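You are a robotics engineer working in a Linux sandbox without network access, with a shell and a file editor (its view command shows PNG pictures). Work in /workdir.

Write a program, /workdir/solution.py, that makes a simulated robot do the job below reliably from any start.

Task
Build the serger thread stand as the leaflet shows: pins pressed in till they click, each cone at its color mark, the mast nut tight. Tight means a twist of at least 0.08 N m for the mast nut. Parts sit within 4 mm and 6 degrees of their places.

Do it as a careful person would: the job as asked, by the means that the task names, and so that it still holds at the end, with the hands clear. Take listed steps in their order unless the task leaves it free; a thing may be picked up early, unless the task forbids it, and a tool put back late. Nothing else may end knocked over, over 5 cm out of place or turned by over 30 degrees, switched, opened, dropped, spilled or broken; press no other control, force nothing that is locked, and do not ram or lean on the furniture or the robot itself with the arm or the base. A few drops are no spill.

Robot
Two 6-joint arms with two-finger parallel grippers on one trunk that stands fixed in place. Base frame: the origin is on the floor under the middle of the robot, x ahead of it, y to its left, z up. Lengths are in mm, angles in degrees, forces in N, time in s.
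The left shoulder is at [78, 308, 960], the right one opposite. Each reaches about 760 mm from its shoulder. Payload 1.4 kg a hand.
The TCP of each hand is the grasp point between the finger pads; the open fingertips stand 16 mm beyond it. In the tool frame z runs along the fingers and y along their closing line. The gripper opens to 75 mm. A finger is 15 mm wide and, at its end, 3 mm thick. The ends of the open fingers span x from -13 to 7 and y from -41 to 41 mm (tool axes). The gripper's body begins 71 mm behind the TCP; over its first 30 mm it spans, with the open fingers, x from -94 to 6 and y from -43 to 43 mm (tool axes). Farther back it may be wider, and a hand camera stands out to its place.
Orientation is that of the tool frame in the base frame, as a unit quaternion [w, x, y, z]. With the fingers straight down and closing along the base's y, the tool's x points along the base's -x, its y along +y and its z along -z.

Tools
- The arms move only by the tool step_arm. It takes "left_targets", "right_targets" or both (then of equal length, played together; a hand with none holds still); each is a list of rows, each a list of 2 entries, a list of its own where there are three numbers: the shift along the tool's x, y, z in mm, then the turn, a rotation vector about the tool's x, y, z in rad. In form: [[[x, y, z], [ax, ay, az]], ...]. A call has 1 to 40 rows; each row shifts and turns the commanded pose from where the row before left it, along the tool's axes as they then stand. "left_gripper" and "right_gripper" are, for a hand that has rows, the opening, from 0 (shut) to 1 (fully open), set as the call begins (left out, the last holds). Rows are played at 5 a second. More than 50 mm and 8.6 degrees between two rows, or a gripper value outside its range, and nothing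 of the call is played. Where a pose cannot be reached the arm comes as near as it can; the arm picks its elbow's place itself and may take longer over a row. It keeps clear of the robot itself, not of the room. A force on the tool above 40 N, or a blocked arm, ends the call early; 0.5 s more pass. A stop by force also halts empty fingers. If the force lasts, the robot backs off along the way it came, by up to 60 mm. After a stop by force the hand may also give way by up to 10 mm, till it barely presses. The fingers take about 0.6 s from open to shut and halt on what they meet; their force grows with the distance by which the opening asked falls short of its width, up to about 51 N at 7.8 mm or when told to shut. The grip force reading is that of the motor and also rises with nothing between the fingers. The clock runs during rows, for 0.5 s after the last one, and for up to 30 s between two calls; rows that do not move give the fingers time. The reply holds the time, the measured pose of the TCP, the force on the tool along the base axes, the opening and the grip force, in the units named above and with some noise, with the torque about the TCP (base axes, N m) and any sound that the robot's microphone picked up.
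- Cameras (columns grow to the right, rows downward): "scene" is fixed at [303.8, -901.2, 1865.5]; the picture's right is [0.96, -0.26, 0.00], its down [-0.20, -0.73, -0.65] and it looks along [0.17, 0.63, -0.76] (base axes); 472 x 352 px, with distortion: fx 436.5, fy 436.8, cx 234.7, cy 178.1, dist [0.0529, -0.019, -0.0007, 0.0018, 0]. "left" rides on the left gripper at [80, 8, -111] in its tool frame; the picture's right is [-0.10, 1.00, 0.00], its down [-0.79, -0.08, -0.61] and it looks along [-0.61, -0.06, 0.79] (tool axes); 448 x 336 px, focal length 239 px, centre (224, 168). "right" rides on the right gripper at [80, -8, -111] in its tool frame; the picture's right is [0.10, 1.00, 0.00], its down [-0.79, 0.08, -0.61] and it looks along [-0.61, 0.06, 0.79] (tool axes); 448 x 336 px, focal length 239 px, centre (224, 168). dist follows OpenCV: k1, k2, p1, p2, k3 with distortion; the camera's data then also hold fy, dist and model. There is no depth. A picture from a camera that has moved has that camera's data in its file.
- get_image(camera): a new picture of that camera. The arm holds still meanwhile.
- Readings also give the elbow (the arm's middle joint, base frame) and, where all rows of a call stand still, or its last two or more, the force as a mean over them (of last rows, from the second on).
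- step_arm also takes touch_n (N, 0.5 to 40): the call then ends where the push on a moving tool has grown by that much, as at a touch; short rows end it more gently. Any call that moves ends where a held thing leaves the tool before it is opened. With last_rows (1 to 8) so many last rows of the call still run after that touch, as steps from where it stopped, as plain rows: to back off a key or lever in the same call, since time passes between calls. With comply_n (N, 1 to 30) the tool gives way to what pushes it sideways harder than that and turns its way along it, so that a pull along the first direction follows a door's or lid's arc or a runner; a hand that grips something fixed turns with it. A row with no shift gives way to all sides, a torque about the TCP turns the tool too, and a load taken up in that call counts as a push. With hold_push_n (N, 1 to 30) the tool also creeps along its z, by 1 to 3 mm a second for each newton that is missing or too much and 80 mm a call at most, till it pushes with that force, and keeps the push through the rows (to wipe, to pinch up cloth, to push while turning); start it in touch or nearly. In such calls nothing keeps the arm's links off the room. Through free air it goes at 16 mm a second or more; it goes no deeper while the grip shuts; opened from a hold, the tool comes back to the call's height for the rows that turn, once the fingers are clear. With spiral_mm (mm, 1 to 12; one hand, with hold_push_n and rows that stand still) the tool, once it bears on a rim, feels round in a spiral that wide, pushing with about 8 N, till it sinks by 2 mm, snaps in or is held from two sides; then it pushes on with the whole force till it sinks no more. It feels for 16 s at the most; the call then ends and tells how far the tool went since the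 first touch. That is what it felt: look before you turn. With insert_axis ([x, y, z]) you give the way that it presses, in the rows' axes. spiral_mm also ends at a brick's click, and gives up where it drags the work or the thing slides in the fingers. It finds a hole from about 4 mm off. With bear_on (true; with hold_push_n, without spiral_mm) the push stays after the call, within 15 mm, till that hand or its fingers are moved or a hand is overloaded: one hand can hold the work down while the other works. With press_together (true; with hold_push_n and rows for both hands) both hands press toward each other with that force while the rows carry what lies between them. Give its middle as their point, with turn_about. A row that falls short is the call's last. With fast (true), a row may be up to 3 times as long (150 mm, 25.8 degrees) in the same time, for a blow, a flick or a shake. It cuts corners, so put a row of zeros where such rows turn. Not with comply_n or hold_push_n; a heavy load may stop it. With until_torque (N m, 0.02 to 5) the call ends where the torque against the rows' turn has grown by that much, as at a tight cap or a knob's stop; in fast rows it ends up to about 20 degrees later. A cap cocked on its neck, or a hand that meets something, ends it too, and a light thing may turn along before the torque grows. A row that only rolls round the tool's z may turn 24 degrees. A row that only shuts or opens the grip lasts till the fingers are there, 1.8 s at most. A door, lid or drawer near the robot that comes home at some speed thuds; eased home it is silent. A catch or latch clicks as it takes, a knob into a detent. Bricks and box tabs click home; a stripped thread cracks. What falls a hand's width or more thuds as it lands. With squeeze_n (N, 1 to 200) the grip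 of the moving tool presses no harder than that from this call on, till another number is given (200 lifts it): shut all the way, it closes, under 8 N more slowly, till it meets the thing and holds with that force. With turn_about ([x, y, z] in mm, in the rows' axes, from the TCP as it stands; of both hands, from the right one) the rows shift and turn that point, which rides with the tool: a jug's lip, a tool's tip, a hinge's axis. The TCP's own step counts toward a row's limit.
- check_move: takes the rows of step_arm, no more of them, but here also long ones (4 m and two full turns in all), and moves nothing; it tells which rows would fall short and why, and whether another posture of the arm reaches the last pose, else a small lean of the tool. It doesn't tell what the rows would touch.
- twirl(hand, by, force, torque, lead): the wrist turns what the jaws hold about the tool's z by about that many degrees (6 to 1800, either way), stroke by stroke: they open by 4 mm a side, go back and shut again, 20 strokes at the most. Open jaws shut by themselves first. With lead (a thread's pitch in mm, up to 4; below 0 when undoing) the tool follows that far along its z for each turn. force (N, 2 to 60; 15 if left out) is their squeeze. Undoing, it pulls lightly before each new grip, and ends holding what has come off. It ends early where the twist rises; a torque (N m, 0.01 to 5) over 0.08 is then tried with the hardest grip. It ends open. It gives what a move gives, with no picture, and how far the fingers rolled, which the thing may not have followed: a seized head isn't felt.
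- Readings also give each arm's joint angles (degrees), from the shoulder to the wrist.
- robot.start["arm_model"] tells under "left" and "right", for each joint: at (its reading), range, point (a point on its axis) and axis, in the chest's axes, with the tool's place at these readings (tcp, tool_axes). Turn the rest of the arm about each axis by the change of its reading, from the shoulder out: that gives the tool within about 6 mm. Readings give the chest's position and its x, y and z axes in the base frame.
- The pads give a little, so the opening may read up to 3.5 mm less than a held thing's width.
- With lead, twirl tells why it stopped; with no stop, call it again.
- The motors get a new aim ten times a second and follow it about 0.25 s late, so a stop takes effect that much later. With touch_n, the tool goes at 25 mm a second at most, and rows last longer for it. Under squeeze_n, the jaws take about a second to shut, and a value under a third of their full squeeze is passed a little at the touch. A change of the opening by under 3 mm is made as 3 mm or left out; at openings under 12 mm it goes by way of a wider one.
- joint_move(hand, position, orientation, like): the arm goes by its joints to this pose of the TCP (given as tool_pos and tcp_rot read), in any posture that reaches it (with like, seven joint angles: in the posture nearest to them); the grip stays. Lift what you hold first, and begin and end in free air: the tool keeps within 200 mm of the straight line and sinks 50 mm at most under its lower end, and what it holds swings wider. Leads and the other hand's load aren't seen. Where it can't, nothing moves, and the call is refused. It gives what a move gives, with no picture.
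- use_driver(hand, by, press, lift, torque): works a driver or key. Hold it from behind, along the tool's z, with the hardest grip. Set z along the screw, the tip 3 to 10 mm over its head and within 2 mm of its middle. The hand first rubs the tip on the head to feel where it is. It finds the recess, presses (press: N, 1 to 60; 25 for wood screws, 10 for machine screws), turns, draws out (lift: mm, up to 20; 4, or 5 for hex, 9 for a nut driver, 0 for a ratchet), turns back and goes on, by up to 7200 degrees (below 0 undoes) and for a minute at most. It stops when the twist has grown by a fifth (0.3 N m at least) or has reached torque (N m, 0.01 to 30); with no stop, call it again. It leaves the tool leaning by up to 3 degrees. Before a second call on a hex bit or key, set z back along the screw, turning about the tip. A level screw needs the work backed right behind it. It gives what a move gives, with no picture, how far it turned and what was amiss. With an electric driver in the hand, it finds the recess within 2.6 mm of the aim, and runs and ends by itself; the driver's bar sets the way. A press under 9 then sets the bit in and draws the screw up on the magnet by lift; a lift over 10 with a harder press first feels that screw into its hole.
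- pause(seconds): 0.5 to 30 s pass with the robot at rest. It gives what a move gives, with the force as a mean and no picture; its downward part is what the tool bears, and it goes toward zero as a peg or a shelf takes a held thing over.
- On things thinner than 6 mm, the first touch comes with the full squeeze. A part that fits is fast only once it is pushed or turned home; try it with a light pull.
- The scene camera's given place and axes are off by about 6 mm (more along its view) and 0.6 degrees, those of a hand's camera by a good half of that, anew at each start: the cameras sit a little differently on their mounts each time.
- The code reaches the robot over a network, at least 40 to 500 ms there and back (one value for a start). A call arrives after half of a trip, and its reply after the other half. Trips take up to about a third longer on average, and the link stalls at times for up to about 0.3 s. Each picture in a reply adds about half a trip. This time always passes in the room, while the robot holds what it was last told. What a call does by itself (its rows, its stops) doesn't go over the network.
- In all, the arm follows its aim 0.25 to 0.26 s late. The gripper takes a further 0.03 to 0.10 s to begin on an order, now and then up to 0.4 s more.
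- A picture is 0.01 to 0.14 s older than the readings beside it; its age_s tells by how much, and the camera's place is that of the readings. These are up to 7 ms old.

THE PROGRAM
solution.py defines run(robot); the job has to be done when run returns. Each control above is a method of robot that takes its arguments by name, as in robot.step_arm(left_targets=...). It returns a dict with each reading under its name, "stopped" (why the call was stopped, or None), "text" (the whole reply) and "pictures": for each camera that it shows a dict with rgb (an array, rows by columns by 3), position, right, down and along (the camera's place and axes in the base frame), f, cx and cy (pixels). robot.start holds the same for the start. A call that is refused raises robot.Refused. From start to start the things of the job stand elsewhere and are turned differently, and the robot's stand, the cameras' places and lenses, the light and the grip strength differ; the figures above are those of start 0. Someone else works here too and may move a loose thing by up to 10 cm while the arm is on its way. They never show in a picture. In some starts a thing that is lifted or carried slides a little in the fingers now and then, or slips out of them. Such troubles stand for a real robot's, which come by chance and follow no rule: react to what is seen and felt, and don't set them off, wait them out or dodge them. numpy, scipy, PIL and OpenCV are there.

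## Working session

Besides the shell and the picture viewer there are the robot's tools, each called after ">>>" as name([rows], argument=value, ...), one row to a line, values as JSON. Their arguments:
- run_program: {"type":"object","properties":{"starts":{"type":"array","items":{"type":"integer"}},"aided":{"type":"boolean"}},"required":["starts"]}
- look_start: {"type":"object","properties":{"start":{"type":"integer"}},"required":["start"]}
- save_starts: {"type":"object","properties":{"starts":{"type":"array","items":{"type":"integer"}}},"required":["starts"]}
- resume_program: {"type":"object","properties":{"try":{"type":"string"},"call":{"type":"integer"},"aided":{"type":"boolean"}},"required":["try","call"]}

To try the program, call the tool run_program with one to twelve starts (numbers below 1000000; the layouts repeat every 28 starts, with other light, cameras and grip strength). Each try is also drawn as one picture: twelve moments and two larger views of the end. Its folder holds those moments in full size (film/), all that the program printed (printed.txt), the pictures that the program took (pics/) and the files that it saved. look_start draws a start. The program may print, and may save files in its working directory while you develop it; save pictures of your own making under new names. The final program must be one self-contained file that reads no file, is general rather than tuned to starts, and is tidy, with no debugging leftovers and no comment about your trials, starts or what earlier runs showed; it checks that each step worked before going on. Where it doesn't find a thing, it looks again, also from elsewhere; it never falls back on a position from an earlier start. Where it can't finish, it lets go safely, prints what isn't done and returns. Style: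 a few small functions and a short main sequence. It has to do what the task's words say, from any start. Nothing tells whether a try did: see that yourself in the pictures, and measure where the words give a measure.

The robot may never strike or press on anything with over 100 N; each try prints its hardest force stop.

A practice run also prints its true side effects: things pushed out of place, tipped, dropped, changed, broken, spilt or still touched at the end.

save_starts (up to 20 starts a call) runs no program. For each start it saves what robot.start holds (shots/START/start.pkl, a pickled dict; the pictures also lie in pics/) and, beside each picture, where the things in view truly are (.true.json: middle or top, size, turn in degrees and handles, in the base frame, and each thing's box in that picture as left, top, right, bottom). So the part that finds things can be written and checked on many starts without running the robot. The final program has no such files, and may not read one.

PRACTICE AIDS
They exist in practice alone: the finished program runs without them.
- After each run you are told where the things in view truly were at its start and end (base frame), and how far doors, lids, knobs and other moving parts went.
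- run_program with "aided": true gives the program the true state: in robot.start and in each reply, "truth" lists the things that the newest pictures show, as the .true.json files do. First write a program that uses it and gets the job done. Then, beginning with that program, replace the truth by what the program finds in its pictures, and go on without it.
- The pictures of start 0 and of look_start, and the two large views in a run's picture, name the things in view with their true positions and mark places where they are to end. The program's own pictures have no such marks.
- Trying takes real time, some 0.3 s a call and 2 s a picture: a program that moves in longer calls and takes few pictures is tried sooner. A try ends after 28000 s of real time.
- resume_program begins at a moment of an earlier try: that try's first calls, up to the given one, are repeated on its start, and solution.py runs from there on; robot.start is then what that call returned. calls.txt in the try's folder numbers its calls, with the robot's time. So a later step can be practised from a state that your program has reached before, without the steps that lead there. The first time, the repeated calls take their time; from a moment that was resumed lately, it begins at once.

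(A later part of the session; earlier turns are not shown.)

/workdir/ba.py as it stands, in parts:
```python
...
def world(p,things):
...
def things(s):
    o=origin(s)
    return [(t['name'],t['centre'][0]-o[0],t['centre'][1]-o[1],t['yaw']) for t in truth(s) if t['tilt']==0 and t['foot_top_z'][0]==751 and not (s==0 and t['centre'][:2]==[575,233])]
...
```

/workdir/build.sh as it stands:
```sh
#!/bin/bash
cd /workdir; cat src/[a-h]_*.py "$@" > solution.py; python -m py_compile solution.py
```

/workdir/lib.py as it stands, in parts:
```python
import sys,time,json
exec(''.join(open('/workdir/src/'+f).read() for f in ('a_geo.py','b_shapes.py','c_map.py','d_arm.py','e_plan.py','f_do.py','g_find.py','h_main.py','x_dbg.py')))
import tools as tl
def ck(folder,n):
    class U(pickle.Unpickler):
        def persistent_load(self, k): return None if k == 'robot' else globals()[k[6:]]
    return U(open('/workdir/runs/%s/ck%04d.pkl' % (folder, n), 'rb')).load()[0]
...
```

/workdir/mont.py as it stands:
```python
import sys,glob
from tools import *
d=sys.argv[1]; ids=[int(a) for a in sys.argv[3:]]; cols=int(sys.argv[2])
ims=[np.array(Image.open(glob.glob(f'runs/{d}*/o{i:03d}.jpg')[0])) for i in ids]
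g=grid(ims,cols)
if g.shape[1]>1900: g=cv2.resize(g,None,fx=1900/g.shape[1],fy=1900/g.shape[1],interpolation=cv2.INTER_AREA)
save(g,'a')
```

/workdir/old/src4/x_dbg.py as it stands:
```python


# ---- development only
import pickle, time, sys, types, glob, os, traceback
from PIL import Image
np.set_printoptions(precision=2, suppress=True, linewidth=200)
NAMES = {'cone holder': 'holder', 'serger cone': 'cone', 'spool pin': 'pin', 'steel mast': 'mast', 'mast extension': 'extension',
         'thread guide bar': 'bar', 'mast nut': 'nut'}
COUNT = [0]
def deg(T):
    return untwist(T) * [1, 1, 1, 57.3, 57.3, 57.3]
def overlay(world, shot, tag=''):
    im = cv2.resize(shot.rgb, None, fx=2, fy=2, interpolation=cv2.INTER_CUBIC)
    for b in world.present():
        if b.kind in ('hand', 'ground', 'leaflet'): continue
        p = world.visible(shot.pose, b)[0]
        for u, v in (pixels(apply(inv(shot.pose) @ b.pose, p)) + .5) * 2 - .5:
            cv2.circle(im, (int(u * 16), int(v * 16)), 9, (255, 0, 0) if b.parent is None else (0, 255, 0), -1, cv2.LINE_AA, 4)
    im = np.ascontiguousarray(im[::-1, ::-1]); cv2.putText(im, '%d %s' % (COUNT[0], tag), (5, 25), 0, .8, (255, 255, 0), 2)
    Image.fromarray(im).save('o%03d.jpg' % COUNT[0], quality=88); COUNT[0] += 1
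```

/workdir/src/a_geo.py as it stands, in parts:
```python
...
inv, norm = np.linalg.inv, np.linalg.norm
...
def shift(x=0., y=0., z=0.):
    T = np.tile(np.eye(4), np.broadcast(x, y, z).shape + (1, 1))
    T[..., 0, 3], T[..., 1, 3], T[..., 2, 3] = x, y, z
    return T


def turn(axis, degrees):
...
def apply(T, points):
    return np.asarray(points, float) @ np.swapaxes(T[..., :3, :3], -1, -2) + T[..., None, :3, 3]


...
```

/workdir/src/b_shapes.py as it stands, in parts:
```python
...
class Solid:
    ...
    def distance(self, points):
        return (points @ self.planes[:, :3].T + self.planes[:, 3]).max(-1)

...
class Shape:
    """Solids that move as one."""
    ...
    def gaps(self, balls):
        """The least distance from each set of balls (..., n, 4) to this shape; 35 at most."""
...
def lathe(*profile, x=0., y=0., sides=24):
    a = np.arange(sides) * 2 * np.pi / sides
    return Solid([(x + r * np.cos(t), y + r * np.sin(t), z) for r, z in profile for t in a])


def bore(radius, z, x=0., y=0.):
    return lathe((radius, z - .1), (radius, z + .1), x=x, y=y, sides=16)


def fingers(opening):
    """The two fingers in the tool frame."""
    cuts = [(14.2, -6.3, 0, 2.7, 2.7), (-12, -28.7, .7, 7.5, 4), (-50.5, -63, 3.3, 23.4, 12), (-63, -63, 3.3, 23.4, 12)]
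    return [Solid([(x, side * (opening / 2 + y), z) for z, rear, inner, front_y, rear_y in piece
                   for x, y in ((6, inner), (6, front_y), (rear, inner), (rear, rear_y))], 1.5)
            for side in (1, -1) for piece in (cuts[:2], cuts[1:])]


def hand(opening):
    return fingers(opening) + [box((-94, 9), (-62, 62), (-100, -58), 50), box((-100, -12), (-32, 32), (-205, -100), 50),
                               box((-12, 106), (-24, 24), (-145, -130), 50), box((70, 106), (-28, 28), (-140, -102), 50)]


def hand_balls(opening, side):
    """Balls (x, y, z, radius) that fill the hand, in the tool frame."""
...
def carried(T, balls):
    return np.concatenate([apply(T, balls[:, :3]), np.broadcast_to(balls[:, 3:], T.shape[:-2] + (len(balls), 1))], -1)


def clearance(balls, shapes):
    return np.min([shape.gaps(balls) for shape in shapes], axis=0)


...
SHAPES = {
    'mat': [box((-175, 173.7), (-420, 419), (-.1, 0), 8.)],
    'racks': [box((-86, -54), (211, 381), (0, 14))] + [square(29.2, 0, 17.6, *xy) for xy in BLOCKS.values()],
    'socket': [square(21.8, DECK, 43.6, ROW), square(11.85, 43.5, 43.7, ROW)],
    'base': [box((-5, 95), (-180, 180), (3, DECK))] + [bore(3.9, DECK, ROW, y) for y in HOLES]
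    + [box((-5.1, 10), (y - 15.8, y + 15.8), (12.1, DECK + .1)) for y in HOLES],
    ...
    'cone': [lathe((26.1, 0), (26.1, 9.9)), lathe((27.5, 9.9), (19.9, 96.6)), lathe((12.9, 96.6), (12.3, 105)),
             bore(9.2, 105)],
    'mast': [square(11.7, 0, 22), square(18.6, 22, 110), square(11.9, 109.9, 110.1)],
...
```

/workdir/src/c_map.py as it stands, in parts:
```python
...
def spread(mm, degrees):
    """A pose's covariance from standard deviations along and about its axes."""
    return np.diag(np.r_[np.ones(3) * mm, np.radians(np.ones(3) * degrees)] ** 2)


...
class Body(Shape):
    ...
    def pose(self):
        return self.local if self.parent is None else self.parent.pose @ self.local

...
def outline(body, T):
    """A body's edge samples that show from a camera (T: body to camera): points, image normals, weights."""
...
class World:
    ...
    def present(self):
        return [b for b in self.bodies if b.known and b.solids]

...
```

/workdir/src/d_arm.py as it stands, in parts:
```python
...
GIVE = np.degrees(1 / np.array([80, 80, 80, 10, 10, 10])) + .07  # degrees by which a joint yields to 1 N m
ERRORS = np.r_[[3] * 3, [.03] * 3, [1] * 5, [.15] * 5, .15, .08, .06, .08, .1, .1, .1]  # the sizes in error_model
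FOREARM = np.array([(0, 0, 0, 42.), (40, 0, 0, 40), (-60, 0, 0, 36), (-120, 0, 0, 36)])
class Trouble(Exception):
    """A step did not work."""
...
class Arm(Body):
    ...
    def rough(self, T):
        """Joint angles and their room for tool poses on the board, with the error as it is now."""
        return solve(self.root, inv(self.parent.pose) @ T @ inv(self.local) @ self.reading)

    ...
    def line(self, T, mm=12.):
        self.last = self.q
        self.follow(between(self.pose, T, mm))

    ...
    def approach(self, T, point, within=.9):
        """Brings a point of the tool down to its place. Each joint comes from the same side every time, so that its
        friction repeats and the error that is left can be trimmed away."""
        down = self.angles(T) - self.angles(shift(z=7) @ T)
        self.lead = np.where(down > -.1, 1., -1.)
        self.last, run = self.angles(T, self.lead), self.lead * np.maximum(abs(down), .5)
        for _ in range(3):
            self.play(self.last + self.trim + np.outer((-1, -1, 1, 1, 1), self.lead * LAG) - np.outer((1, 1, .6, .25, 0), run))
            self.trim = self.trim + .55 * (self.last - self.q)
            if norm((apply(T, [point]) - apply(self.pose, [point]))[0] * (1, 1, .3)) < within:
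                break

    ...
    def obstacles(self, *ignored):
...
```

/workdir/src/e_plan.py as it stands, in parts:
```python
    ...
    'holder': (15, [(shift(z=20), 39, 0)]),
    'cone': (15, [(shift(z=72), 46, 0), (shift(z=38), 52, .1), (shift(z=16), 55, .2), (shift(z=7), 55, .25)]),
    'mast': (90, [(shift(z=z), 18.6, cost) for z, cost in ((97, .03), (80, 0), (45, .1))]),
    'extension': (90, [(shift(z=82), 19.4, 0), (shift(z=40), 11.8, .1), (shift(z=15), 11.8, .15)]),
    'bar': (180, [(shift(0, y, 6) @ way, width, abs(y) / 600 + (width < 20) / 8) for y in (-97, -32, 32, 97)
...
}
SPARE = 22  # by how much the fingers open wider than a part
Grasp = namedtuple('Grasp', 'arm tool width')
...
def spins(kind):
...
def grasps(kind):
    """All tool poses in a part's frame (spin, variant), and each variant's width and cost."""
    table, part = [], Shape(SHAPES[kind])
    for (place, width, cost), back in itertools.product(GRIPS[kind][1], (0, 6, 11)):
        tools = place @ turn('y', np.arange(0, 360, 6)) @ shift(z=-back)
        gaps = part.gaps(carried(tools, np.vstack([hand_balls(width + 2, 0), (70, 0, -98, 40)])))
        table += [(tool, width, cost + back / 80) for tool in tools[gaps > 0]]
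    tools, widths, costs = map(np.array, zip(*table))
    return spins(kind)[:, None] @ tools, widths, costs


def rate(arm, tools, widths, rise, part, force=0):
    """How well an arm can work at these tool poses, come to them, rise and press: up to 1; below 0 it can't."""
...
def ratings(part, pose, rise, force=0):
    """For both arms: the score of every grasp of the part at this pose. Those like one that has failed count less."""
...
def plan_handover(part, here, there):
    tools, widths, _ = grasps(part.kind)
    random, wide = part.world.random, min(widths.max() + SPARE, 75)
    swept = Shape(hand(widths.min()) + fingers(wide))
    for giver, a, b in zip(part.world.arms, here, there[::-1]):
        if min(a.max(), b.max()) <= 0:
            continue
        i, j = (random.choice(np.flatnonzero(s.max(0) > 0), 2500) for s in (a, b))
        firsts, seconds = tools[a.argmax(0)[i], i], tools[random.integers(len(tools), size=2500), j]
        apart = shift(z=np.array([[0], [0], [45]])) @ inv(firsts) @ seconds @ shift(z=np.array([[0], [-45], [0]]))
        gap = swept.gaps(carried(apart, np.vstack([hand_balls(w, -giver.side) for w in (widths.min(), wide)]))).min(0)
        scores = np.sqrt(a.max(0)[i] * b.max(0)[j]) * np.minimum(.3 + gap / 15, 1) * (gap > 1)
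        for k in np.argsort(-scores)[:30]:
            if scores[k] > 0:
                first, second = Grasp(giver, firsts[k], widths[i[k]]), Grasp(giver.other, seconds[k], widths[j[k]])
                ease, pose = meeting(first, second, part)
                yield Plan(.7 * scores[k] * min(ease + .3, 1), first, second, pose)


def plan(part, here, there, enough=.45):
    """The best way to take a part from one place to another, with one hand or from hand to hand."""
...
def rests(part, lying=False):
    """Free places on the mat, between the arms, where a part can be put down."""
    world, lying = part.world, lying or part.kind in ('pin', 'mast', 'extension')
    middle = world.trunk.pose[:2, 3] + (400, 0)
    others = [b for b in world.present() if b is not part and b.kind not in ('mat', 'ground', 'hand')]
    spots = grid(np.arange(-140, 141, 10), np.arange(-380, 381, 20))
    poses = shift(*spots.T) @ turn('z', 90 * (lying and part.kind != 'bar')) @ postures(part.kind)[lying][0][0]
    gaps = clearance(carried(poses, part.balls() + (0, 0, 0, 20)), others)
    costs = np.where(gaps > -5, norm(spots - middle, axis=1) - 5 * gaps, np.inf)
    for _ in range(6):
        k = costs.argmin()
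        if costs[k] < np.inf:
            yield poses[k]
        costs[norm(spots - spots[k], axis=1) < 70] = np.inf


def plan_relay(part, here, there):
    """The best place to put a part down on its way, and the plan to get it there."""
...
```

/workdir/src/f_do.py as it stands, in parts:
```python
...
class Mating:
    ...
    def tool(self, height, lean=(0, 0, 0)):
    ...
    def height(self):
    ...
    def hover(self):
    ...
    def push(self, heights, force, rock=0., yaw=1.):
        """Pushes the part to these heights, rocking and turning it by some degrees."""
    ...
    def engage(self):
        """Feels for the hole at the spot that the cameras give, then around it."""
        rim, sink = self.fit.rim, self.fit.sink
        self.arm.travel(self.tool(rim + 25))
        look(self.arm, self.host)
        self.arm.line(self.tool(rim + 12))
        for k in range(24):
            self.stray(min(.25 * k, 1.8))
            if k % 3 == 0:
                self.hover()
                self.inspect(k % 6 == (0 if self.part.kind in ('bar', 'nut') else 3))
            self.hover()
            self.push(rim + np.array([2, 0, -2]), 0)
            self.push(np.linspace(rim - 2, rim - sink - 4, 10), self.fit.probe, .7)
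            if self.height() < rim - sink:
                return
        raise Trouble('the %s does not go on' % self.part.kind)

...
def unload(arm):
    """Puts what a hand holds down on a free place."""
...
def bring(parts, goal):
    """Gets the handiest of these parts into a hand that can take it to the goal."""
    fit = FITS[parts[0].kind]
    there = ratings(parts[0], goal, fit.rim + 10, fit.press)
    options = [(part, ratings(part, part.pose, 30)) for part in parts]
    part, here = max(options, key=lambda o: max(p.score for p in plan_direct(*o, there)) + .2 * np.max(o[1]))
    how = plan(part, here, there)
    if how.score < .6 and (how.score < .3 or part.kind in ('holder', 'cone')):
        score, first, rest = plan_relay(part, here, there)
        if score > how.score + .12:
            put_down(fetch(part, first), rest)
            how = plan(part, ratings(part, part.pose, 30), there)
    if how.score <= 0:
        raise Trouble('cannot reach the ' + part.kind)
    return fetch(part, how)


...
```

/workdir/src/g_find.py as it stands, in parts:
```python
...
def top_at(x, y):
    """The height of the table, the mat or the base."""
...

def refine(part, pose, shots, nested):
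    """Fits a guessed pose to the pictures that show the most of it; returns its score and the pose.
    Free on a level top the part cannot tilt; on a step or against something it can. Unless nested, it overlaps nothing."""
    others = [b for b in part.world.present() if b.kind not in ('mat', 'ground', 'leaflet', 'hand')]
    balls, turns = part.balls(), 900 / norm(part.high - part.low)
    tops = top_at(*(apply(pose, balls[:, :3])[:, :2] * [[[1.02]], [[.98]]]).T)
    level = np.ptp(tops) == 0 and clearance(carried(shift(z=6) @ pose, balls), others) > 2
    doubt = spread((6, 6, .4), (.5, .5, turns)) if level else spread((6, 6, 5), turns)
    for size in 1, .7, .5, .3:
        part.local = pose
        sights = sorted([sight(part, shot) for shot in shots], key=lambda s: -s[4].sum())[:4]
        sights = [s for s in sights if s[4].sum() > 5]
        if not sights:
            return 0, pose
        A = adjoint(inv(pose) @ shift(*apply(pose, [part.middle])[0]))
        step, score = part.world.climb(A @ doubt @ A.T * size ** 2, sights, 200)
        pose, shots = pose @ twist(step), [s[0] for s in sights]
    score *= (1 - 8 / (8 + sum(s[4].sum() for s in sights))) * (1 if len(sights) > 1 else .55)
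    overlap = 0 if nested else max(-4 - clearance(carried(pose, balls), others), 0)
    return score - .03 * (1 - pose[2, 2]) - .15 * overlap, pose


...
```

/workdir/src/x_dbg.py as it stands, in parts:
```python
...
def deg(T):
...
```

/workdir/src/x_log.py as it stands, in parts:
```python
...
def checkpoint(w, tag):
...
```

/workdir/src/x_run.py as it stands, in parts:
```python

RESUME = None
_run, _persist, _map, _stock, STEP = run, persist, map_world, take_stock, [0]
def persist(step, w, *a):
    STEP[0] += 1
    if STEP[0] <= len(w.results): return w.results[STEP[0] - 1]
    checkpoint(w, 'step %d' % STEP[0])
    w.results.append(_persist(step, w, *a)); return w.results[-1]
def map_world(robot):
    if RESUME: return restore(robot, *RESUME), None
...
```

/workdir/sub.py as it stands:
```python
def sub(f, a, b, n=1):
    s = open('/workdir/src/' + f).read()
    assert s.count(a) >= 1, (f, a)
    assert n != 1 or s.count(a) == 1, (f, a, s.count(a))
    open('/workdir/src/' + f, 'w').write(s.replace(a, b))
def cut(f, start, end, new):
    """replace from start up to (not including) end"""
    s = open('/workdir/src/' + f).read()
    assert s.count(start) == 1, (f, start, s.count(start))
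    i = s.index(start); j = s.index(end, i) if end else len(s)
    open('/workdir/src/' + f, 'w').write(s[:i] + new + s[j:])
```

View /workdir/runs/029_start99/film.png

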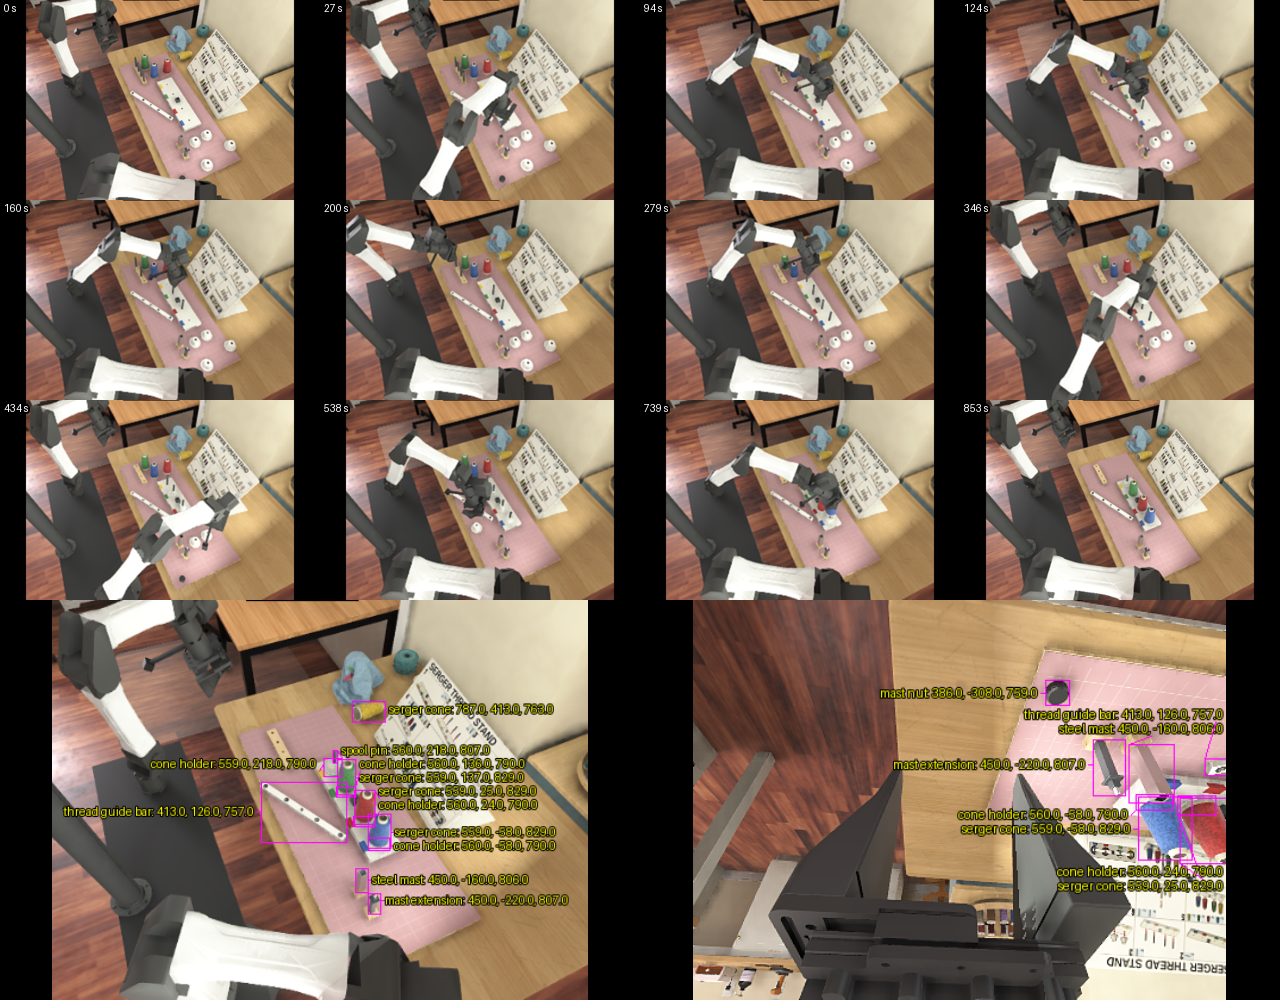

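```bash
cd /workdir && export OMP_NUM_THREADS=1 OPENBLAS_NUM_THREADS=1 && cat > t29.py <<'E'
from lib import *
w=ck('029_start99',492); arm=w.arms[0]
p=[q for q in w.parts if q.colour=='yellow'][0]
print(p.pose, 'err',deg(inv(arm.reading)@arm.local))
tools,widths,costs=grasps('cone'); T=p.pose@tools
h=ratings(p,p.pose,30); print(h[0].max(),h[1].max(),(h[0]>0).sum())
q,room=arm.rough(np.array([T,T@shift(z=-45),shift(z=30)@T])); r=room.min(0)
idx=np.argwhere(r>-3)
rows=[]
for i,j in idx:
    balls=arm.outline(q[:,i,j],min(widths[j]+SPARE,75))[0]
    obs=[b for b in arm.obstacles(p,arm.other) if b.kind!='leaflet']
    g=clearance(balls,obs).min(0)
    if g>-8:
        gb=clearance(balls[0][:,None],obs)
        rows.append((min(r[i,j],g),r[i,j],g,tools[i,j][:3,3].round(),T[i,j][:3,2],T[i,j][:3,0],q[0,i,j].round(),room[:,i,j],np.r_[hand_balls(75,1),FOREARM][gb.argmin()]))
for x in sorted(rows,key=lambda x:-x[0])[:14]: print('room %.1f gap %.1f'%x[1:3],*x[3:])
pin=[q for q in w.parts if q.kind=='pin' and q.pose[1,3]>100][0]
goal=pin.pose@shift(z=15.9); there=ratings(p,goal,86,5); print(there[0].max(),there[1].max())
print(plan(p,h,there).score, plan_relay(p,h,there)[0])
E
python t29.py; grep -n -A3 "fetch cone" runs/029_start90/printed.txt | tail -8 | cut -c1-250
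```

```text
[[ -0.1   -0.05   0.99 221.23]
 [  0.13   0.99   0.07 329.97]
 [ -0.99   0.13  -0.09  16.15]
 [  0.     0.     0.     1.  ]] err [  0.42 -19.3   -0.44   2.3   -1.15   0.41]
-0.6125 -0.6125 0
room -2.2 gap 5.2 [-6. -2. -2.] [ 0.74  0.28 -0.61] [-0.67  0.27 -0.69] [  4.  91. -76.  25.  14.  20.] [-1.8  14.89 -2.21] [  4.52 -38.98  13.     1.98]
room 0.4 gap -3.0 [-6. -3. -2.] [ 0.74  0.41 -0.54] [-0.68  0.45 -0.58] [  1.  90. -70.  16.  25.  31.] [ 0.36 17.22  0.52] [  4.52 -38.98  13.     1.98]
room 9.5 gap -4.7 [-5. -3. -3.] [ 0.8   0.36 -0.47] [-0.59  0.49 -0.64] [  1.  79. -45.  -4.  21.  33.] [ 9.51 28.37 10.13] [  86.    8. -117.   31.]
room 5.0 gap -5.5 [-5. -3.  6.] [ 0.8   0.36 -0.47] [-0.59  0.49 -0.64] [  1.  84. -54.   0.  21.  33.] [ 5.01 23.88  5.64] [  86.    8. -117.   31.]
room -1.6 gap -5.5 [-3. -2.  2.] [ 0.74  0.41 -0.54] [-0.68  0.45 -0.58] [  1.  93. -76.  19.  25.  31.] [-1.56 15.4  -1.33] [  4.52 -38.98  13.     1.98]
room 7.4 gap -7.0 [-3. -1.  2.] [ 0.8   0.36 -0.47] [-0.59  0.49 -0.64] [  2.  81. -49.  -3.  21.  33.] [ 7.38 26.3   8.06] [  86.    8. -117.   31.]
room 7.8 gap -7.8 [-5. -1. -3.] [ 0.81  0.25 -0.54] [-0.59  0.3  -0.75] [  4.  79. -48.   3.  12.  21.] [ 7.81 26.49  7.88] [  86.    8. -117.   31.]
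room 2.9 gap -7.9 [-3. -1. 11.] [ 0.8   0.36 -0.47] [-0.59  0.49 -0.64] [  2.  86. -59.   3.  21.  33.] [ 2.88 21.82  3.57] [  86.    8. -117.   31.]
0.9766671975586741 0.23625609028252853
0.0 0.0
274-  look 119 #560 left tool [-1.13 -0.38 -0.89  0.01 -0.39  0.02]  | cone m0.64 s167 e2.4 [0.02 0.01 0.02 0.02 0.1  0.02]
275-  look 120 #563 left tool [-1.95  1.09 -0.8  -0.12 -0.12 -0.  ] mat 0.93 | cone m0.76 s135 e2.3 [-0.06 -0.02  0.05 -0.04 -0.04 -0.07]
276-  look 121 #568 left tool [ 1.11 -0.86  0.96  0.07  0.1   0.01] mat 0.95 | cone m0.71 s109 e2.3 [-0.14  0.08  0.03  0.01  0.1   0.07]
--
289: fetch cone [-140.  -82.    0.] score 0.98 left at [ 0.  0. 72.] dir [ 0.2  -0.35 -0.91] w 46 ->  
290-  look 131 #620 left tool [-1.17  0.42 -0.88 -0.06 -0.27 -0.06] mat 0.70 racks 0.62 base 0.83 socket 0.77 | cone m0.74 s179 e0.9 [ 0.05  0.13 -0.18 -0.02  0.13 -0.13] | low holder* m0.40 s44 e0.9
291-  look 132 #623 left tool [-0.83 -1.14 -0.11  0.06 -0.06  0.22] mat 0.50 racks 0.67 base 0.85 socket 0.81 | cone m0.74 s245 e0.8 [-0.4   0.17 -0.19  0.19  0.4   0.45] | low holder* m0.23 s11 e0.9
292-  look 133 #625 left tool [ 0.26 -0.64  0.06  0.    0.06  0.15] mat 0.53 racks 0.75 base 0.87 socket 0.80 | cone m0.64 s249 e0.7 [-0.11  0.01 -0.17 -0.12  0.1   0.32]
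```

```bash
cd /workdir && sed -n 268,290p runs/029_start90/printed.txt | cut -c1-250; python mont.py 029_start90 3 120 121 122 123 124 125
```

```text
    push #553 to 0.0 with 5: [-0.18  0.56  0.66 -0.17 -0.13  0.29] F [ 1.3 -1.3 -1.6] open 45.1
   afresh False
   afresh True
  look 118 #556 left tool [0.66 1.36 1.15 0.33 0.12 0.09] mat 0.92 base 0.87 | cone m0.62 s198 e1.0 [-0.01  0.15 -0.25 -0.24  0.21  0.04]
CHECKPOINT 556 step 12 t 894.9
 fetch cone [225. 289.  17.] score 0.52 left at [-6.  0. -2.] dir [0.59 0.   0.81] w 55 -> right at [ 0.  0. 72.] dir [ 0.27  0.15 -0.95] w 46 [-208. -114.  263.]
  look 119 #560 left tool [-1.13 -0.38 -0.89  0.01 -0.39  0.02]  | cone m0.64 s167 e2.4 [0.02 0.01 0.02 0.02 0.1  0.02]
  look 120 #563 left tool [-1.95  1.09 -0.8  -0.12 -0.12 -0.  ] mat 0.93 | cone m0.76 s135 e2.3 [-0.06 -0.02  0.05 -0.04 -0.04 -0.07]
  look 121 #568 left tool [ 1.11 -0.86  0.96  0.07  0.1   0.01] mat 0.95 | cone m0.71 s109 e2.3 [-0.14  0.08  0.03  0.01  0.1   0.07]
  look 122 #573 left tool [ 0.36 -0.94 -0.09  0.07 -0.01  0.04] mat 0.82 | cone m0.32 s102 e2.2 [ 0.21  0.16  0.12 -0.06  0.02  0.  ]
   seized cone width 52.1 of 55 miss [-0.45  0.5  -2.45  0.09  0.36 -0.42]
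  look 123 #577 left tool [ 1.68 -0.36  0.49  0.08  0.18  0.01] mat 0.28 | cone m0.87 s78 e1.8 [-2.28  0.97 -0.05  0.1   0.69 -0.16]
  look 124 #581 left tool [-0.01  0.    0.01  0.   -0.    0.  ]  | cone m0.54 s80 e3.7 [-0.25  0.04  0.07 -0.04  0.62 -0.01]
  look 125 #585 right tool [-0.64  0.4  -0.1  -0.05 -0.21 -0.03] mat 0.44 racks 0.73 base 0.77 | cone m0.54 s230 e6.2 [ 0.97 -0.18 -0.04 -1.45  0.29 -0.04] | low holder* m0.15 s13 e0.9 | low holder* m0.30 s31 e0.9
  look 126 #590 right tool [-0.02 -0.15  0.19  0.08 -0.03 -0.06] mat 0.50 racks 0.81 base 0.67 | cone m0.55 s241 e2.1 [-1.51 -0.32  4.21  1.23 -0.82  0.04] | low holder* m0.30 s24 e0.9
  look 127 #595 right tool [ 0.46 -0.56  0.37  0.14  0.09 -0.03] mat 0.46 base 0.40 | cone m0.52 s240 e2.0 [-0.18 -0.04  0.33  0.02  0.07 -0.06] | low cone* m0.42 s17 e0.3
   seized cone width 46.7 of 46 miss [-0.97 -0.78  0.49 -0.06 -0.19  0.37]
  look 128 #603 right tool [-0.55  0.63 -0.24 -0.13 -0.14 -0.01] mat 0.70 racks 0.82 base 0.41 | cone m0.51 s244 e1.9 [-0.15 -0.99 -0.37 -0.18 -0.2  -0.06]
 put down at [-140.  -80.    0.]
  look 129 #606 right tool [-0.1  -0.5   0.01  0.01 -0.03  0.11] mat 0.85 base 0.84 | cone m0.58 s244 e1.1 [-0.22 -0.25 -0.05 -0.19  0.22  0.09]
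  look 130 #614 right tool [ 0.73 -0.45  0.36  0.08  0.14  0.  ] mat 0.14 base 0.91 socket 0.79 | cone m0.70 s249 e1.0 [-0.24 -2.41  0.12 -0.26 -0.77 -0.06]
 fetch cone [-140.  -82.    0.] score 0.98 left at [ 0.  0. 72.] dir [ 0.2  -0.35 -0.91] w 46 ->  
  look 131 #620 left tool [-1.17  0.42 -0.88 -0.06 -0.27 -0.06] mat 0.70 racks 0.62 base 0.83 socket 0.77 | cone m0.74 s179 e0.9 [ 0.05  0.13 -0.18 -0.02  0.13 -0.13] | low holder* m0.40 s44 e0.9
```

View /workdir/v/a.png

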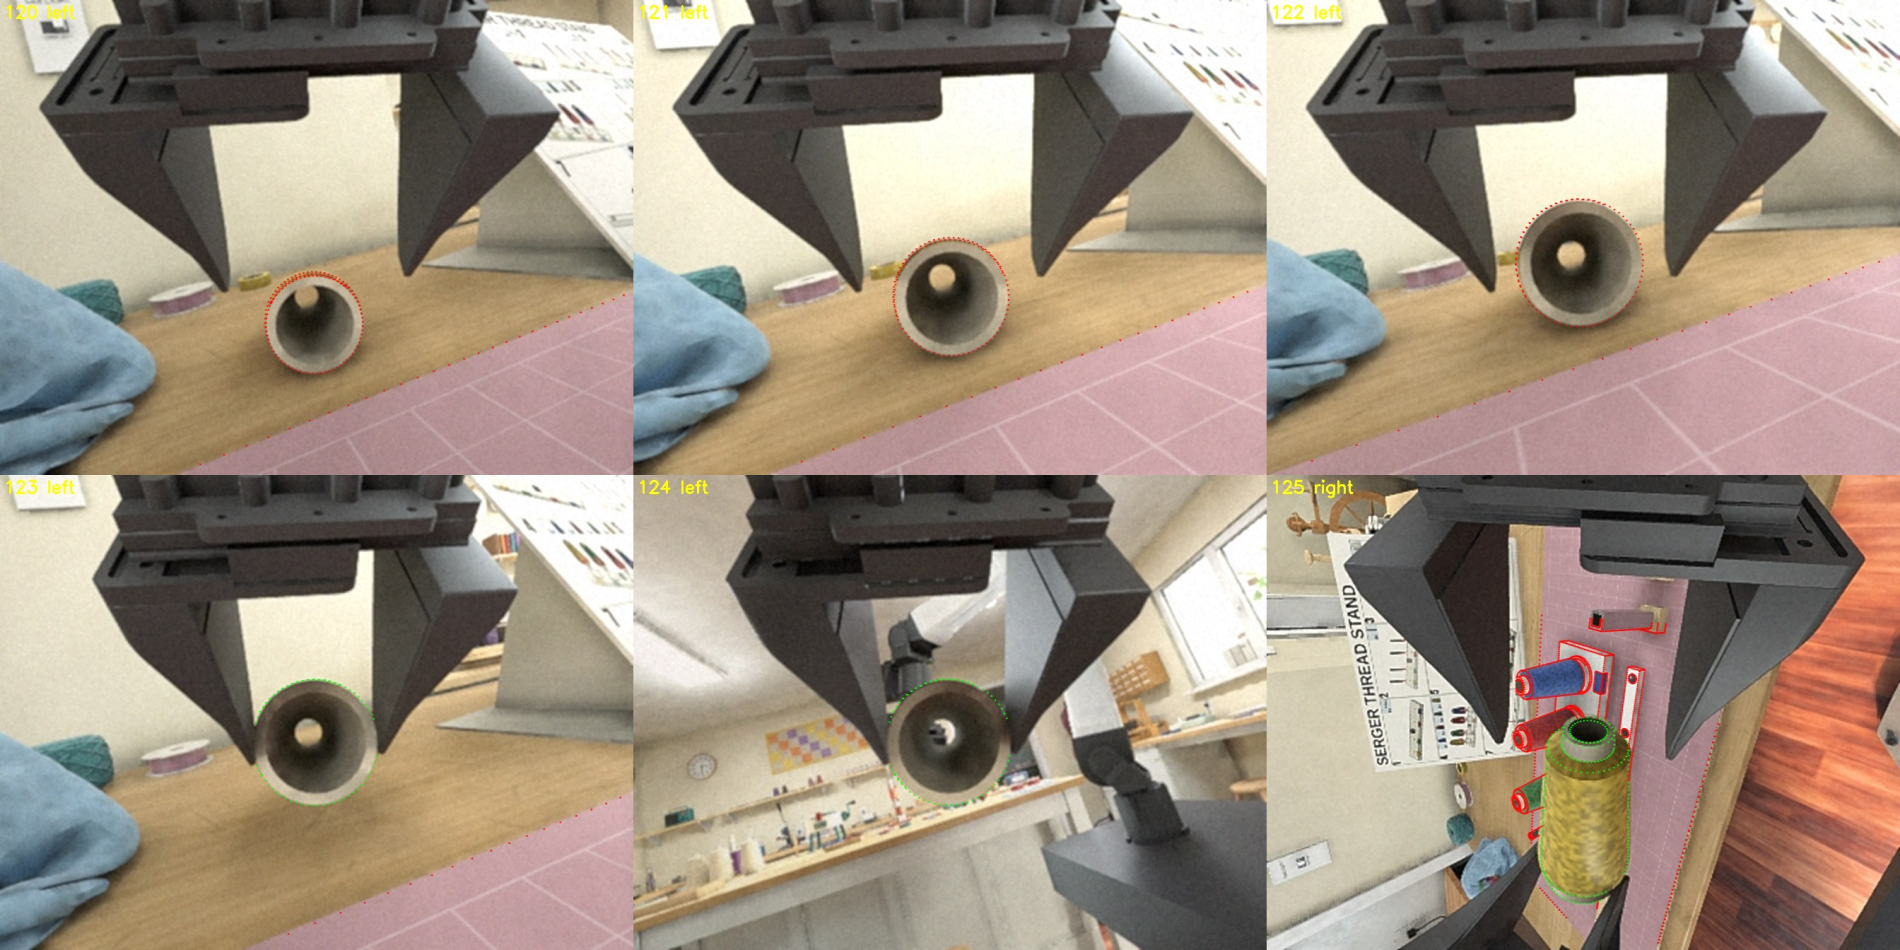

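```bash
cd /workdir && export OMP_NUM_THREADS=1 OPENBLAS_NUM_THREADS=1 && cp -r src old/src5 && cat > t30.py <<'E'
from lib import *
import lib
w=ck('029_start99',492); arm=w.arms[0]
p=[q for q in w.parts if q.colour=='yellow'][0]
base=p.local
part=Shape(SHAPES['cone']); hollow=lathe((21.2,-20),(21.2,0),(17,34))
table=[]
for z in (4,8):
  for s in (90,-90):
   for back in (0,6,11):
    tools=shift(23.6,0,z)@turn('z',s)@turn('y',np.arange(0,360,6))@shift(z=-back)
    b=carried(tools,np.vstack([hand_balls(13,0),(70,0,-98,40)]))
    ok=((part.gaps(b[...,None,:])>0)|(hollow.distance(b[...,:3])<-b[...,3])).all(-1)
    print(z,s,back,np.arange(0,360,6)[ok])
    table+=list(tools[ok])
tools=spins('cone')[:,None]@np.array(table); widths=np.full(len(table),5.)
for dx in (0,15,30,45,60):
    p.local=shift(dx)@base
    T=p.pose@tools; h=rate(arm,T,widths,30,p); i,j=np.unravel_index(h.argmax(),h.shape)
    print(dx,'%.2f'%h.max(),(h>0).sum(),tools[0,j][:3,3].round(),'in cone',tools[0,j][:3,2],'dir',T[i,j][:3,2],'y',T[i,j][:3,1],arm.rough(T[i,j]))
E
python t30.py; sed -n 1,200p dry.py
```

```text
4 90 0 []
4 90 6 [306 312 318 324 330]
4 90 11 [318 324 330 336 342 348]
4 -90 0 []
4 -90 6 [306 312 318 324 330]
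4 -90 11 [318 324 330 336 342 348]
8 90 0 []
8 90 6 []
8 90 11 [324 330 336 342 348]
8 -90 0 []
8 -90 6 []
8 -90 11 [324 330 336 342 348]
0 0.46 8 [24.  7. -4.] in cone [-0.   -0.67  0.74] dir [ 0.69  0.71 -0.15] y [-0.08 -0.13 -0.99] (array([   0.12,   82.7 ,  -24.77,  -42.6 ,   41.79, -102.46]), np.float64(15.535258729294512))
15 0.46 7 [24.  7. -4.] in cone [-0.   -0.67  0.74] dir [ 0.69  0.71 -0.15] y [-0.08 -0.13 -0.99] (array([   0.07,   86.  ,  -32.67,  -37.99,   41.84, -102.48]), np.float64(15.516466578937084))
30 0.40 7 [24.  6. -5.] in cone [-0.   -0.59  0.81] dir [ 0.76  0.63 -0.15] y [-0.08 -0.13 -0.99] (array([   1.78,   88.36,  -37.08,  -37.76,   34.3 , -100.79]), np.float64(14.918292889684409))
45 0.26 4 [24.  6. -5.] in cone [-0.   -0.59  0.81] dir [ 0.76  0.63 -0.15] y [-0.08 -0.13 -0.99] (array([   1.69,   93.22,  -48.08,  -31.6 ,   34.4 , -100.81]), np.float64(7.751024224184988))
60 0.21 2 [24. -2. -7.] in cone [-0.    0.21  0.98] dir [ 0.99 -0.14 -0.06] y [0.08 0.13 0.99] (array([  7.37,  94.38, -52.  , -40.25, -15.88,  82.  ]), np.float64(5.75120134713211))
import lib, types
from lib import *
class Fake:
    class Refused(Exception): pass
    def __init__(s,start):
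        s.start=start; s.r=dict(start); s.r.update(stopped=None,text='snap'); s.rows=0
    def put(s,n,T):
        x,y,z,w=Rotation.from_matrix(T[:3,:3]).as_quat(); s.r[n+'_tool_pos']=T[:3,3].tolist(); s.r[n+'_tcp_rot']=[w,x,y,z]
    def joint_move(s,**k): return s.r
    def pause(s,**k): return s.r
    def check_move(s,**k): return {'text':''}
    def step_arm(s,**k):
        for a in s.w.arms:
            if a.name+'_targets' in k:
                T=a.reading; s.rows+=len(k[a.name+'_targets'])
                for r in k[a.name+'_targets']: T=T@twist(np.r_[r[0],r[1]])
                s.put(a.name,T)
                if a.name+'_gripper' in k: s.r[a.name+'_opening']=k[a.name+'_gripper']*75 or a.span-1
        return s.r
def mk(s):
    r=Fake(tl.load(s)); o=tl.origin(s); w,_=map_world(r); r.w=w; w.trunk.local=shift(*-o)
    for a in w.arms: a.error*=0; a.nudge(0)
    w.parts+=[Body(w,'pin',shift(*xy,2),spread(0,0)) for xy in RACK]+[Body(w,k,shift(*xy),spread(0,0)) for k,xy in BLOCKS.items()]
    cols=iter(np.random.default_rng(s).permutation(THREADS))
    for t in sorted(tl.truth(s),key=lambda t:t['name']=='mast nut'):
        k=NAMES.get(t['name'])
        if k in (None,'pin','extension','mast'): continue
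        h=Shape(SHAPES[k]).high[2]; c=t['centre']-o
        T=shift(*c)@turn('z',t['yaw']+90 if k=='bar' else 0)
        if k=='cone' and t['tilt']>5: T=T@turn('z',t['yaw']%180-90)
        if t['tilt']>5: T=T@(turn('y',t['tilt']) if c[0]>170 else turn('x',t['tilt']))
        w.parts.append(Body(w,k,T@shift(z=-h/2),spread(0,0)))
        if k=='cone': w.parts[-1].colour=str(next(cols))
    return w
lib.LAG=LAG*0; lib.GIVE=GIVE
lib.look=lambda arm,*l: types.SimpleNamespace(pose=arm.camera.pose)
lib.watch=lambda *a:None
def engage(m):
    m.arm.travel(m.tool(m.fit.rim+25)); m.arm.line(m.tool(m.fit.rim+4))
    if m.part.kind in('bar','nut'):
        OUT.append('v%d'%(view(m.arm.other,m.mouth(),0,45,250,m.mouth()[2]+20) is not None)); m.arm.other.park()
Mating.engage=engage; Mating.lower=lambda m:m.arm.line(m.tool(0))
def search(p,*h):
    OUT.append('c%d%d'%(len(circle(p,300,150)),len(circle(p,150,35)))); p.known=True
lib.search=search
def tighten(nut,bar):
    seat=shift(*nut.pose[:3,3]); (arm,g,_),a=plan_strokes(nut,seat); arm.other.park(); arm.travel(seat@shift(z=12)@g@shift(z=-45)); OUT.append('t%d/%.1f'%(a,g[2,2]))
lib.tighten=tighten
wrap_f=lib.fetch
def fetch(p,how):
    OUT.append('%s%.0f%s'%(p.kind[0],how.score*100,'>' if how.second else '')); return wrap_f(p,how)
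lib.fetch=fetch
_pd=lib.put_down
def put_down(a,r): OUT.append('R'); return _pd(a,r)
lib.put_down=put_down
_rt=Arm.routes
if __name__=='__main__':
  for s in map(int,sys.argv[1:]):
    OUT=[]; w=mk(s); t0=time.time(); lib.print=lambda *a:OUT.append('[%s]'%' '.join(map(str,a)))
    try: build(w,THREADS); withdraw(w)
    except Trouble as t: OUT.append('FAIL %s'%t)
    print(s,len(w.parts),'%.0fs'%(time.time()-t0),' '.join(OUT),flush=True)
```

```bash
cd /workdir && export OMP_NUM_THREADS=1 OPENBLAS_NUM_THREADS=1 && python - <<'E'
from sub import *
sub('b_shapes.py',"""             bore(9.2, 105)],""","""             bore(9.2, 105), bore(21.2, 0)],""")
sub('e_plan.py',"""    'cone': (15, [(shift(z=72), 46, 0), (shift(z=38), 52, .1), (shift(z=16), 55, .2), (shift(z=7), 55, .25)]),
""","""    'cone': (15, [(shift(z=72), 46, 0), (shift(z=38), 52, .1), (shift(z=16), 55, .2), (shift(z=7), 55, .25)]
             + [(shift(23.6, 0, 7) @ turn('z', way), 6, .3) for way in (90, -90)]),
""")
sub('e_plan.py',"""SPARE = 22""","""HOLLOW = lathe((21.2, -20), (21.2, 0), (17, 34))  # the inside of a cone's foot, which takes a finger
SPARE = 22""")
sub('e_plan.py',"""        gaps = part.gaps(carried(tools, np.vstack([hand_balls(width + 2, 0), (70, 0, -98, 40)])))
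        table += [(tool, width, cost + back / 80) for tool in tools[gaps > 0]]
""","""        balls = carried(tools, np.vstack([hand_balls(max(width + 2, 13), 0), (70, 0, -98, 40)]))
        free = (part.gaps(balls[..., None, :]) > 0) | (HOLLOW.distance(balls[..., :3]) < -balls[..., 3]) & (kind == 'cone')
        table += [(tool, width, cost + back / 80) for tool in tools[free.all(-1)]]
""")
sub('e_plan.py',"""    random, wide = part.world.random, min(widths.max() + SPARE, 75)
    swept = Shape(hand(widths.min()) + fingers(wide))
""","""    random, openings = part.world.random, np.linspace(widths.min(), min(widths.max() + SPARE, 75), 3)
    swept = Shape([solid for opening in openings for solid in hand(opening)])
""")
sub('e_plan.py',"for w in (widths.min(), wide)]","for w in openings]")
# nut on a step
sub('g_find.py',"""    tops = top_at(*(apply(pose, balls[:, :3])[:, :2] * [[[1.02]], [[.98]]]).T)
    level = np.ptp(tops) == 0 and clearance(carried(shift(z=6) @ pose, balls), others) > 2
    doubt = spread((6, 6, .4), (.5, .5, turns)) if level else spread((6, 6, 5), turns)
""","""    doubt = spread((6, 6, .4), (.5, .5, turns)) if lies_level(part, pose) else spread((6, 6, 5), turns)
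""")
cut('g_find.py',"def refine(part","    balls, turns =","""def things(part):
    return [b for b in part.world.present() if b is not part and b.kind not in ('mat', 'ground', 'leaflet', 'hand')]


def lies_level(part, pose):
    \"\"\"Whether a part at this pose is free on a level top. On a step or against something it can be tilted.\"\"\"
    balls = carried(shift(z=6) @ pose, part.balls())
    return np.ptp(top_at(*(balls[:, :2] * [[[1.02]], [[.98]]]).T)) == 0 and clearance(balls, things(part)) > 2


def refine(part, pose, shots, nested):
    \"\"\"Fits a guessed pose to the pictures that show the most of it; returns its score and the pose.
    Unless it is nested in its seat, a part overlaps nothing.\"\"\"
""")
sub('g_find.py',"    balls, turns = part.balls(), 900 / norm(part.high - part.low)\n","    turns = 900 / norm(part.high - part.low)\n")
sub('g_find.py',"clearance(carried(pose, balls), others), 0)","clearance(carried(pose, part.balls()), things(part)), 0)")
sub('e_plan.py',"""    others = [b for b in world.present() if b is not part and b.kind not in ('mat', 'ground', 'hand')]
""","")
sub('e_plan.py',"(0, 0, 0, 20)), others)","(0, 0, 0, 20)), things(part))")
sub('f_do.py','''    """Gets the handiest of these parts into a hand that can take it to the goal."""''','''    """Gets the handiest of these parts into a hand that can take it to the goal, by way of the mat if that is better.
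    A nut that may be tilted is first set down flat: its tilt can hardly be seen."""''')
sub('f_do.py',"""    if how.score < .6 and (how.score < .3 or part.kind in ('holder', 'cone')):
        score, first, rest = plan_relay(part, here, there)
        if score > how.score + .12:
""","""    merit = how.score * (part.kind != 'nut' or lies_level(part, part.pose))
    if merit < (.6 if part.kind in ('holder', 'cone') else .3):
        score, first, rest = plan_relay(part, here, there)
        if score > merit + .12:
""")
sub('d_arm.py',"self.trim = self.trim + .55 * (self.last - self.q)","self.trim = (self.trim + .55 * (self.last - self.q)).clip(-TRIM, TRIM)")
sub('d_arm.py',"ERRORS = np.r_","TRIM = 4.2  # the most degrees that are added to a joint's command to bring it to its place\nERRORS = np.r_")
sub('f_do.py',"""            self.hover()
            self.push(rim + np.array([2, 0, -2]), 0)
""","""            self.hover()
            if abs(self.arm.trim).max() == TRIM and self.height() > rim + 7:
                break
            self.push(rim + np.array([2, 0, -2]), 0)
""")
sub('f_do.py',"""        raise Trouble('the %s does not go on' % self.part.kind)""","""        self.arm.trim = np.zeros(6)
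        self.arm.line(self.tool(rim + 30))
        unload(self.arm)
        raise Trouble('the %s does not go on' % self.part.kind)""")
E
(python dry.py 6 15 2 3 4 5 0 8 > dry0.txt 2>&1 &) ; python dry.py 7 10 11 22 27 20 16 24 > dry1.txt 2>&1; sleep 20; cat dry0.txt dry1.txt; python t29.py | tail -2
```

```text
6 16 57s p98 p98 p86 p98 h89 h61 h87 h88 R h91 c96 c98 c98 c39> m84 e81 b36> v1 c44 n67 v1 t90/-0.6
15 16 61s p98 p98 p86 p98 h89 h62 h86 h89 R h91 c97 c90 c97 c36> m84 e81 b36> v1 c44 n64 v1 t90/-0.6
2 16 48s p98 p99 p95 p99 h91 h83 h91 h90 R h91 c98 c94 c99 c55> m83 e84 b38> v1 c43 n67 v1 t105/-0.7
3 16 48s p98 p100 p95 p99 h91 h87 h91 h92 R h75 c99 c94 c99 c61> m91 e91 b40> v1 c44 n72 v1 t105/-0.7
4 16 54s p97 p99 p91 p98 h92 h89 h91 h80 c95 c98 c99 c61> m93 e95 b39> v1 c44 n80 R n75 v1 t105/-0.7
5 16 48s p95 p99 p82 p98 h91 h87 h88 h79 c98 c89 c98 c58> m91 e93 b39> v1 c44 n77 v1 t90/-0.7
0 16 48s p81 p90 p75 p96 h89 h83 h83 h87 R h87 c90 c93 c94 R c97 c95 m90 e90 b37> v1 c44 n69 R n68 v1 t75/-0.4
7 16 52s p99 p100 p97 p99 h88 h75 h88 h88 R h72 c98 c98 c96 c53> R c90 m86 e86 b38> v1 c44 n58 v1 t105/-0.8
10 16 49s p97 p99 p85 p99 h92 h90 h91 h81 c99 c90 c99 c60> m93 e95 b41> v1 c43 n72 v1 t105/-0.7
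11 16 49s p98 p99 p95 p99 h89 h83 h91 h89 R h91 c95 c99 c99 c60> m83 e84 b39> v1 c44 n65 v1 t105/-0.7
22 16 45s p97 p99 p88 p99 h91 h86 h91 h66 c95 c98 c88 c53> m87 e90 b39> v1 c44 n76 v1 t90/-0.7
27 16 46s p98 p99 p95 p99 h92 h86 h91 h90 R h89 c97 c93 c99 c56> m83 e84 b39> v1 c43 n64 v1 t105/-0.7
20 16 39s p83 p98 p81 p97 h90 h82 h84 h74 c92 c96 c83 c96 m90 e91 b36> v1 c44 n73 R n72 v1 t75/-0.6
16 16 45s p85 p76 p81 p95 h89 h84 h81 h87 R h88 c87 c93 c71 R c96 c94 m91 e91 b35> v1 c44 n60 R n69 v1 t75/-0.6
24 16 56s p96 p98 p78 p99 h87 h78 h86 h78 R h91 c87 c97 c86 c98 m87 e88 b38> v1 c44 n28> v1 t75/-0.6
0.9766671975586741 0.23625609028252853
0.17358308763501432 0.3564730065494648
```

```bash
cd /workdir && python - <<'E'
from sub import *
sub('x_run.py',"RESUME = None","RESUME, STOP = ('029_start99', 492), 12")
sub('x_run.py',"    checkpoint(w, 'step %d' % STEP[0])\n","    checkpoint(w, 'step %d' % STEP[0])\n    if STEP[0] > STOP: raise Trouble('stop')\n")
E
./build.sh src/x_dbg.py src/x_log.py src/x_run.py
```

```text
(no output)
```

>>> resume_program(try="029_start99", call=492, aided=true)

```text
start 99: the program ran to its end; ended at 917 s after 93 calls; force stops 0; side effects: none; picture: runs/030_start99/film.png
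truly, at the start (base frame, mm): cone holder middle [530.0, -175.0, 768.0], turned -90.0 degrees; serger cone middle [787.0, 413.0, 763.0], turned 78.0 degrees; cone holder middle [523.0, -299.0, 768.0], turned -86.0 degrees; serger cone middle [501.0, 426.0, 803.0], turned -73.0 degrees; cone holder middle [604.0, -166.0, 768.0], turned 90.0 degrees; serger cone middle [615.0, 333.0, 803.0], turned -90.0 degrees; cone holder middle [681.0, -262.0, 768.0], turned 128.0 degrees; serger cone middle [525.0, 333.0, 803.0], turned -90.0 degrees; steel mast middle [450.0, -160.0, 806.0], turned -90.0 degrees; mast extension middle [450.0, -220.0, 807.0], turned -90.0 degrees; thread guide bar middle [413.0, 126.0, 757.0], turned -62.0 degrees; spool pin middle [445.0, 445.0, 799.0], turned -90.0 degrees; spool pin middle [445.0, 399.0, 799.0], turned -90.0 degrees; spool pin middle [445.0, 353.0, 799.0], turned -90.0 degrees; spool pin middle [445.0, 307.0, 799.0], turned -90.0 degrees; mast nut middle [386.0, -308.0, 759.0], turned 5.0 degrees
truly, at the end (base frame, mm): cone holder middle [560.0, 218.0, 790.0], turned -66.0 degrees; serger cone middle [560.0, 219.0, 829.0], turned -66.0 degrees; cone holder middle [560.0, 24.0, 790.0], turned -50.0 degrees; serger cone middle [559.0, 137.0, 829.0], turned -102.0 degrees; cone holder middle [560.0, -58.0, 790.0], turned 64.0 degrees; serger cone middle [559.0, 25.0, 829.0], turned -112.0 degrees; cone holder middle [560.0, 136.0, 790.0], turned 151.0 degrees; serger cone middle [559.0, -58.0, 829.0], turned -117.0 degrees; steel mast middle [450.0, -160.0, 806.0], turned -90.0 degrees; mast extension middle [450.0, -220.0, 807.0], turned -90.0 degrees; thread guide bar middle [413.0, 126.0, 757.0], turned -62.0 degrees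; mast nut middle [386.0, -308.0, 759.0], turned 5.0 degrees
```

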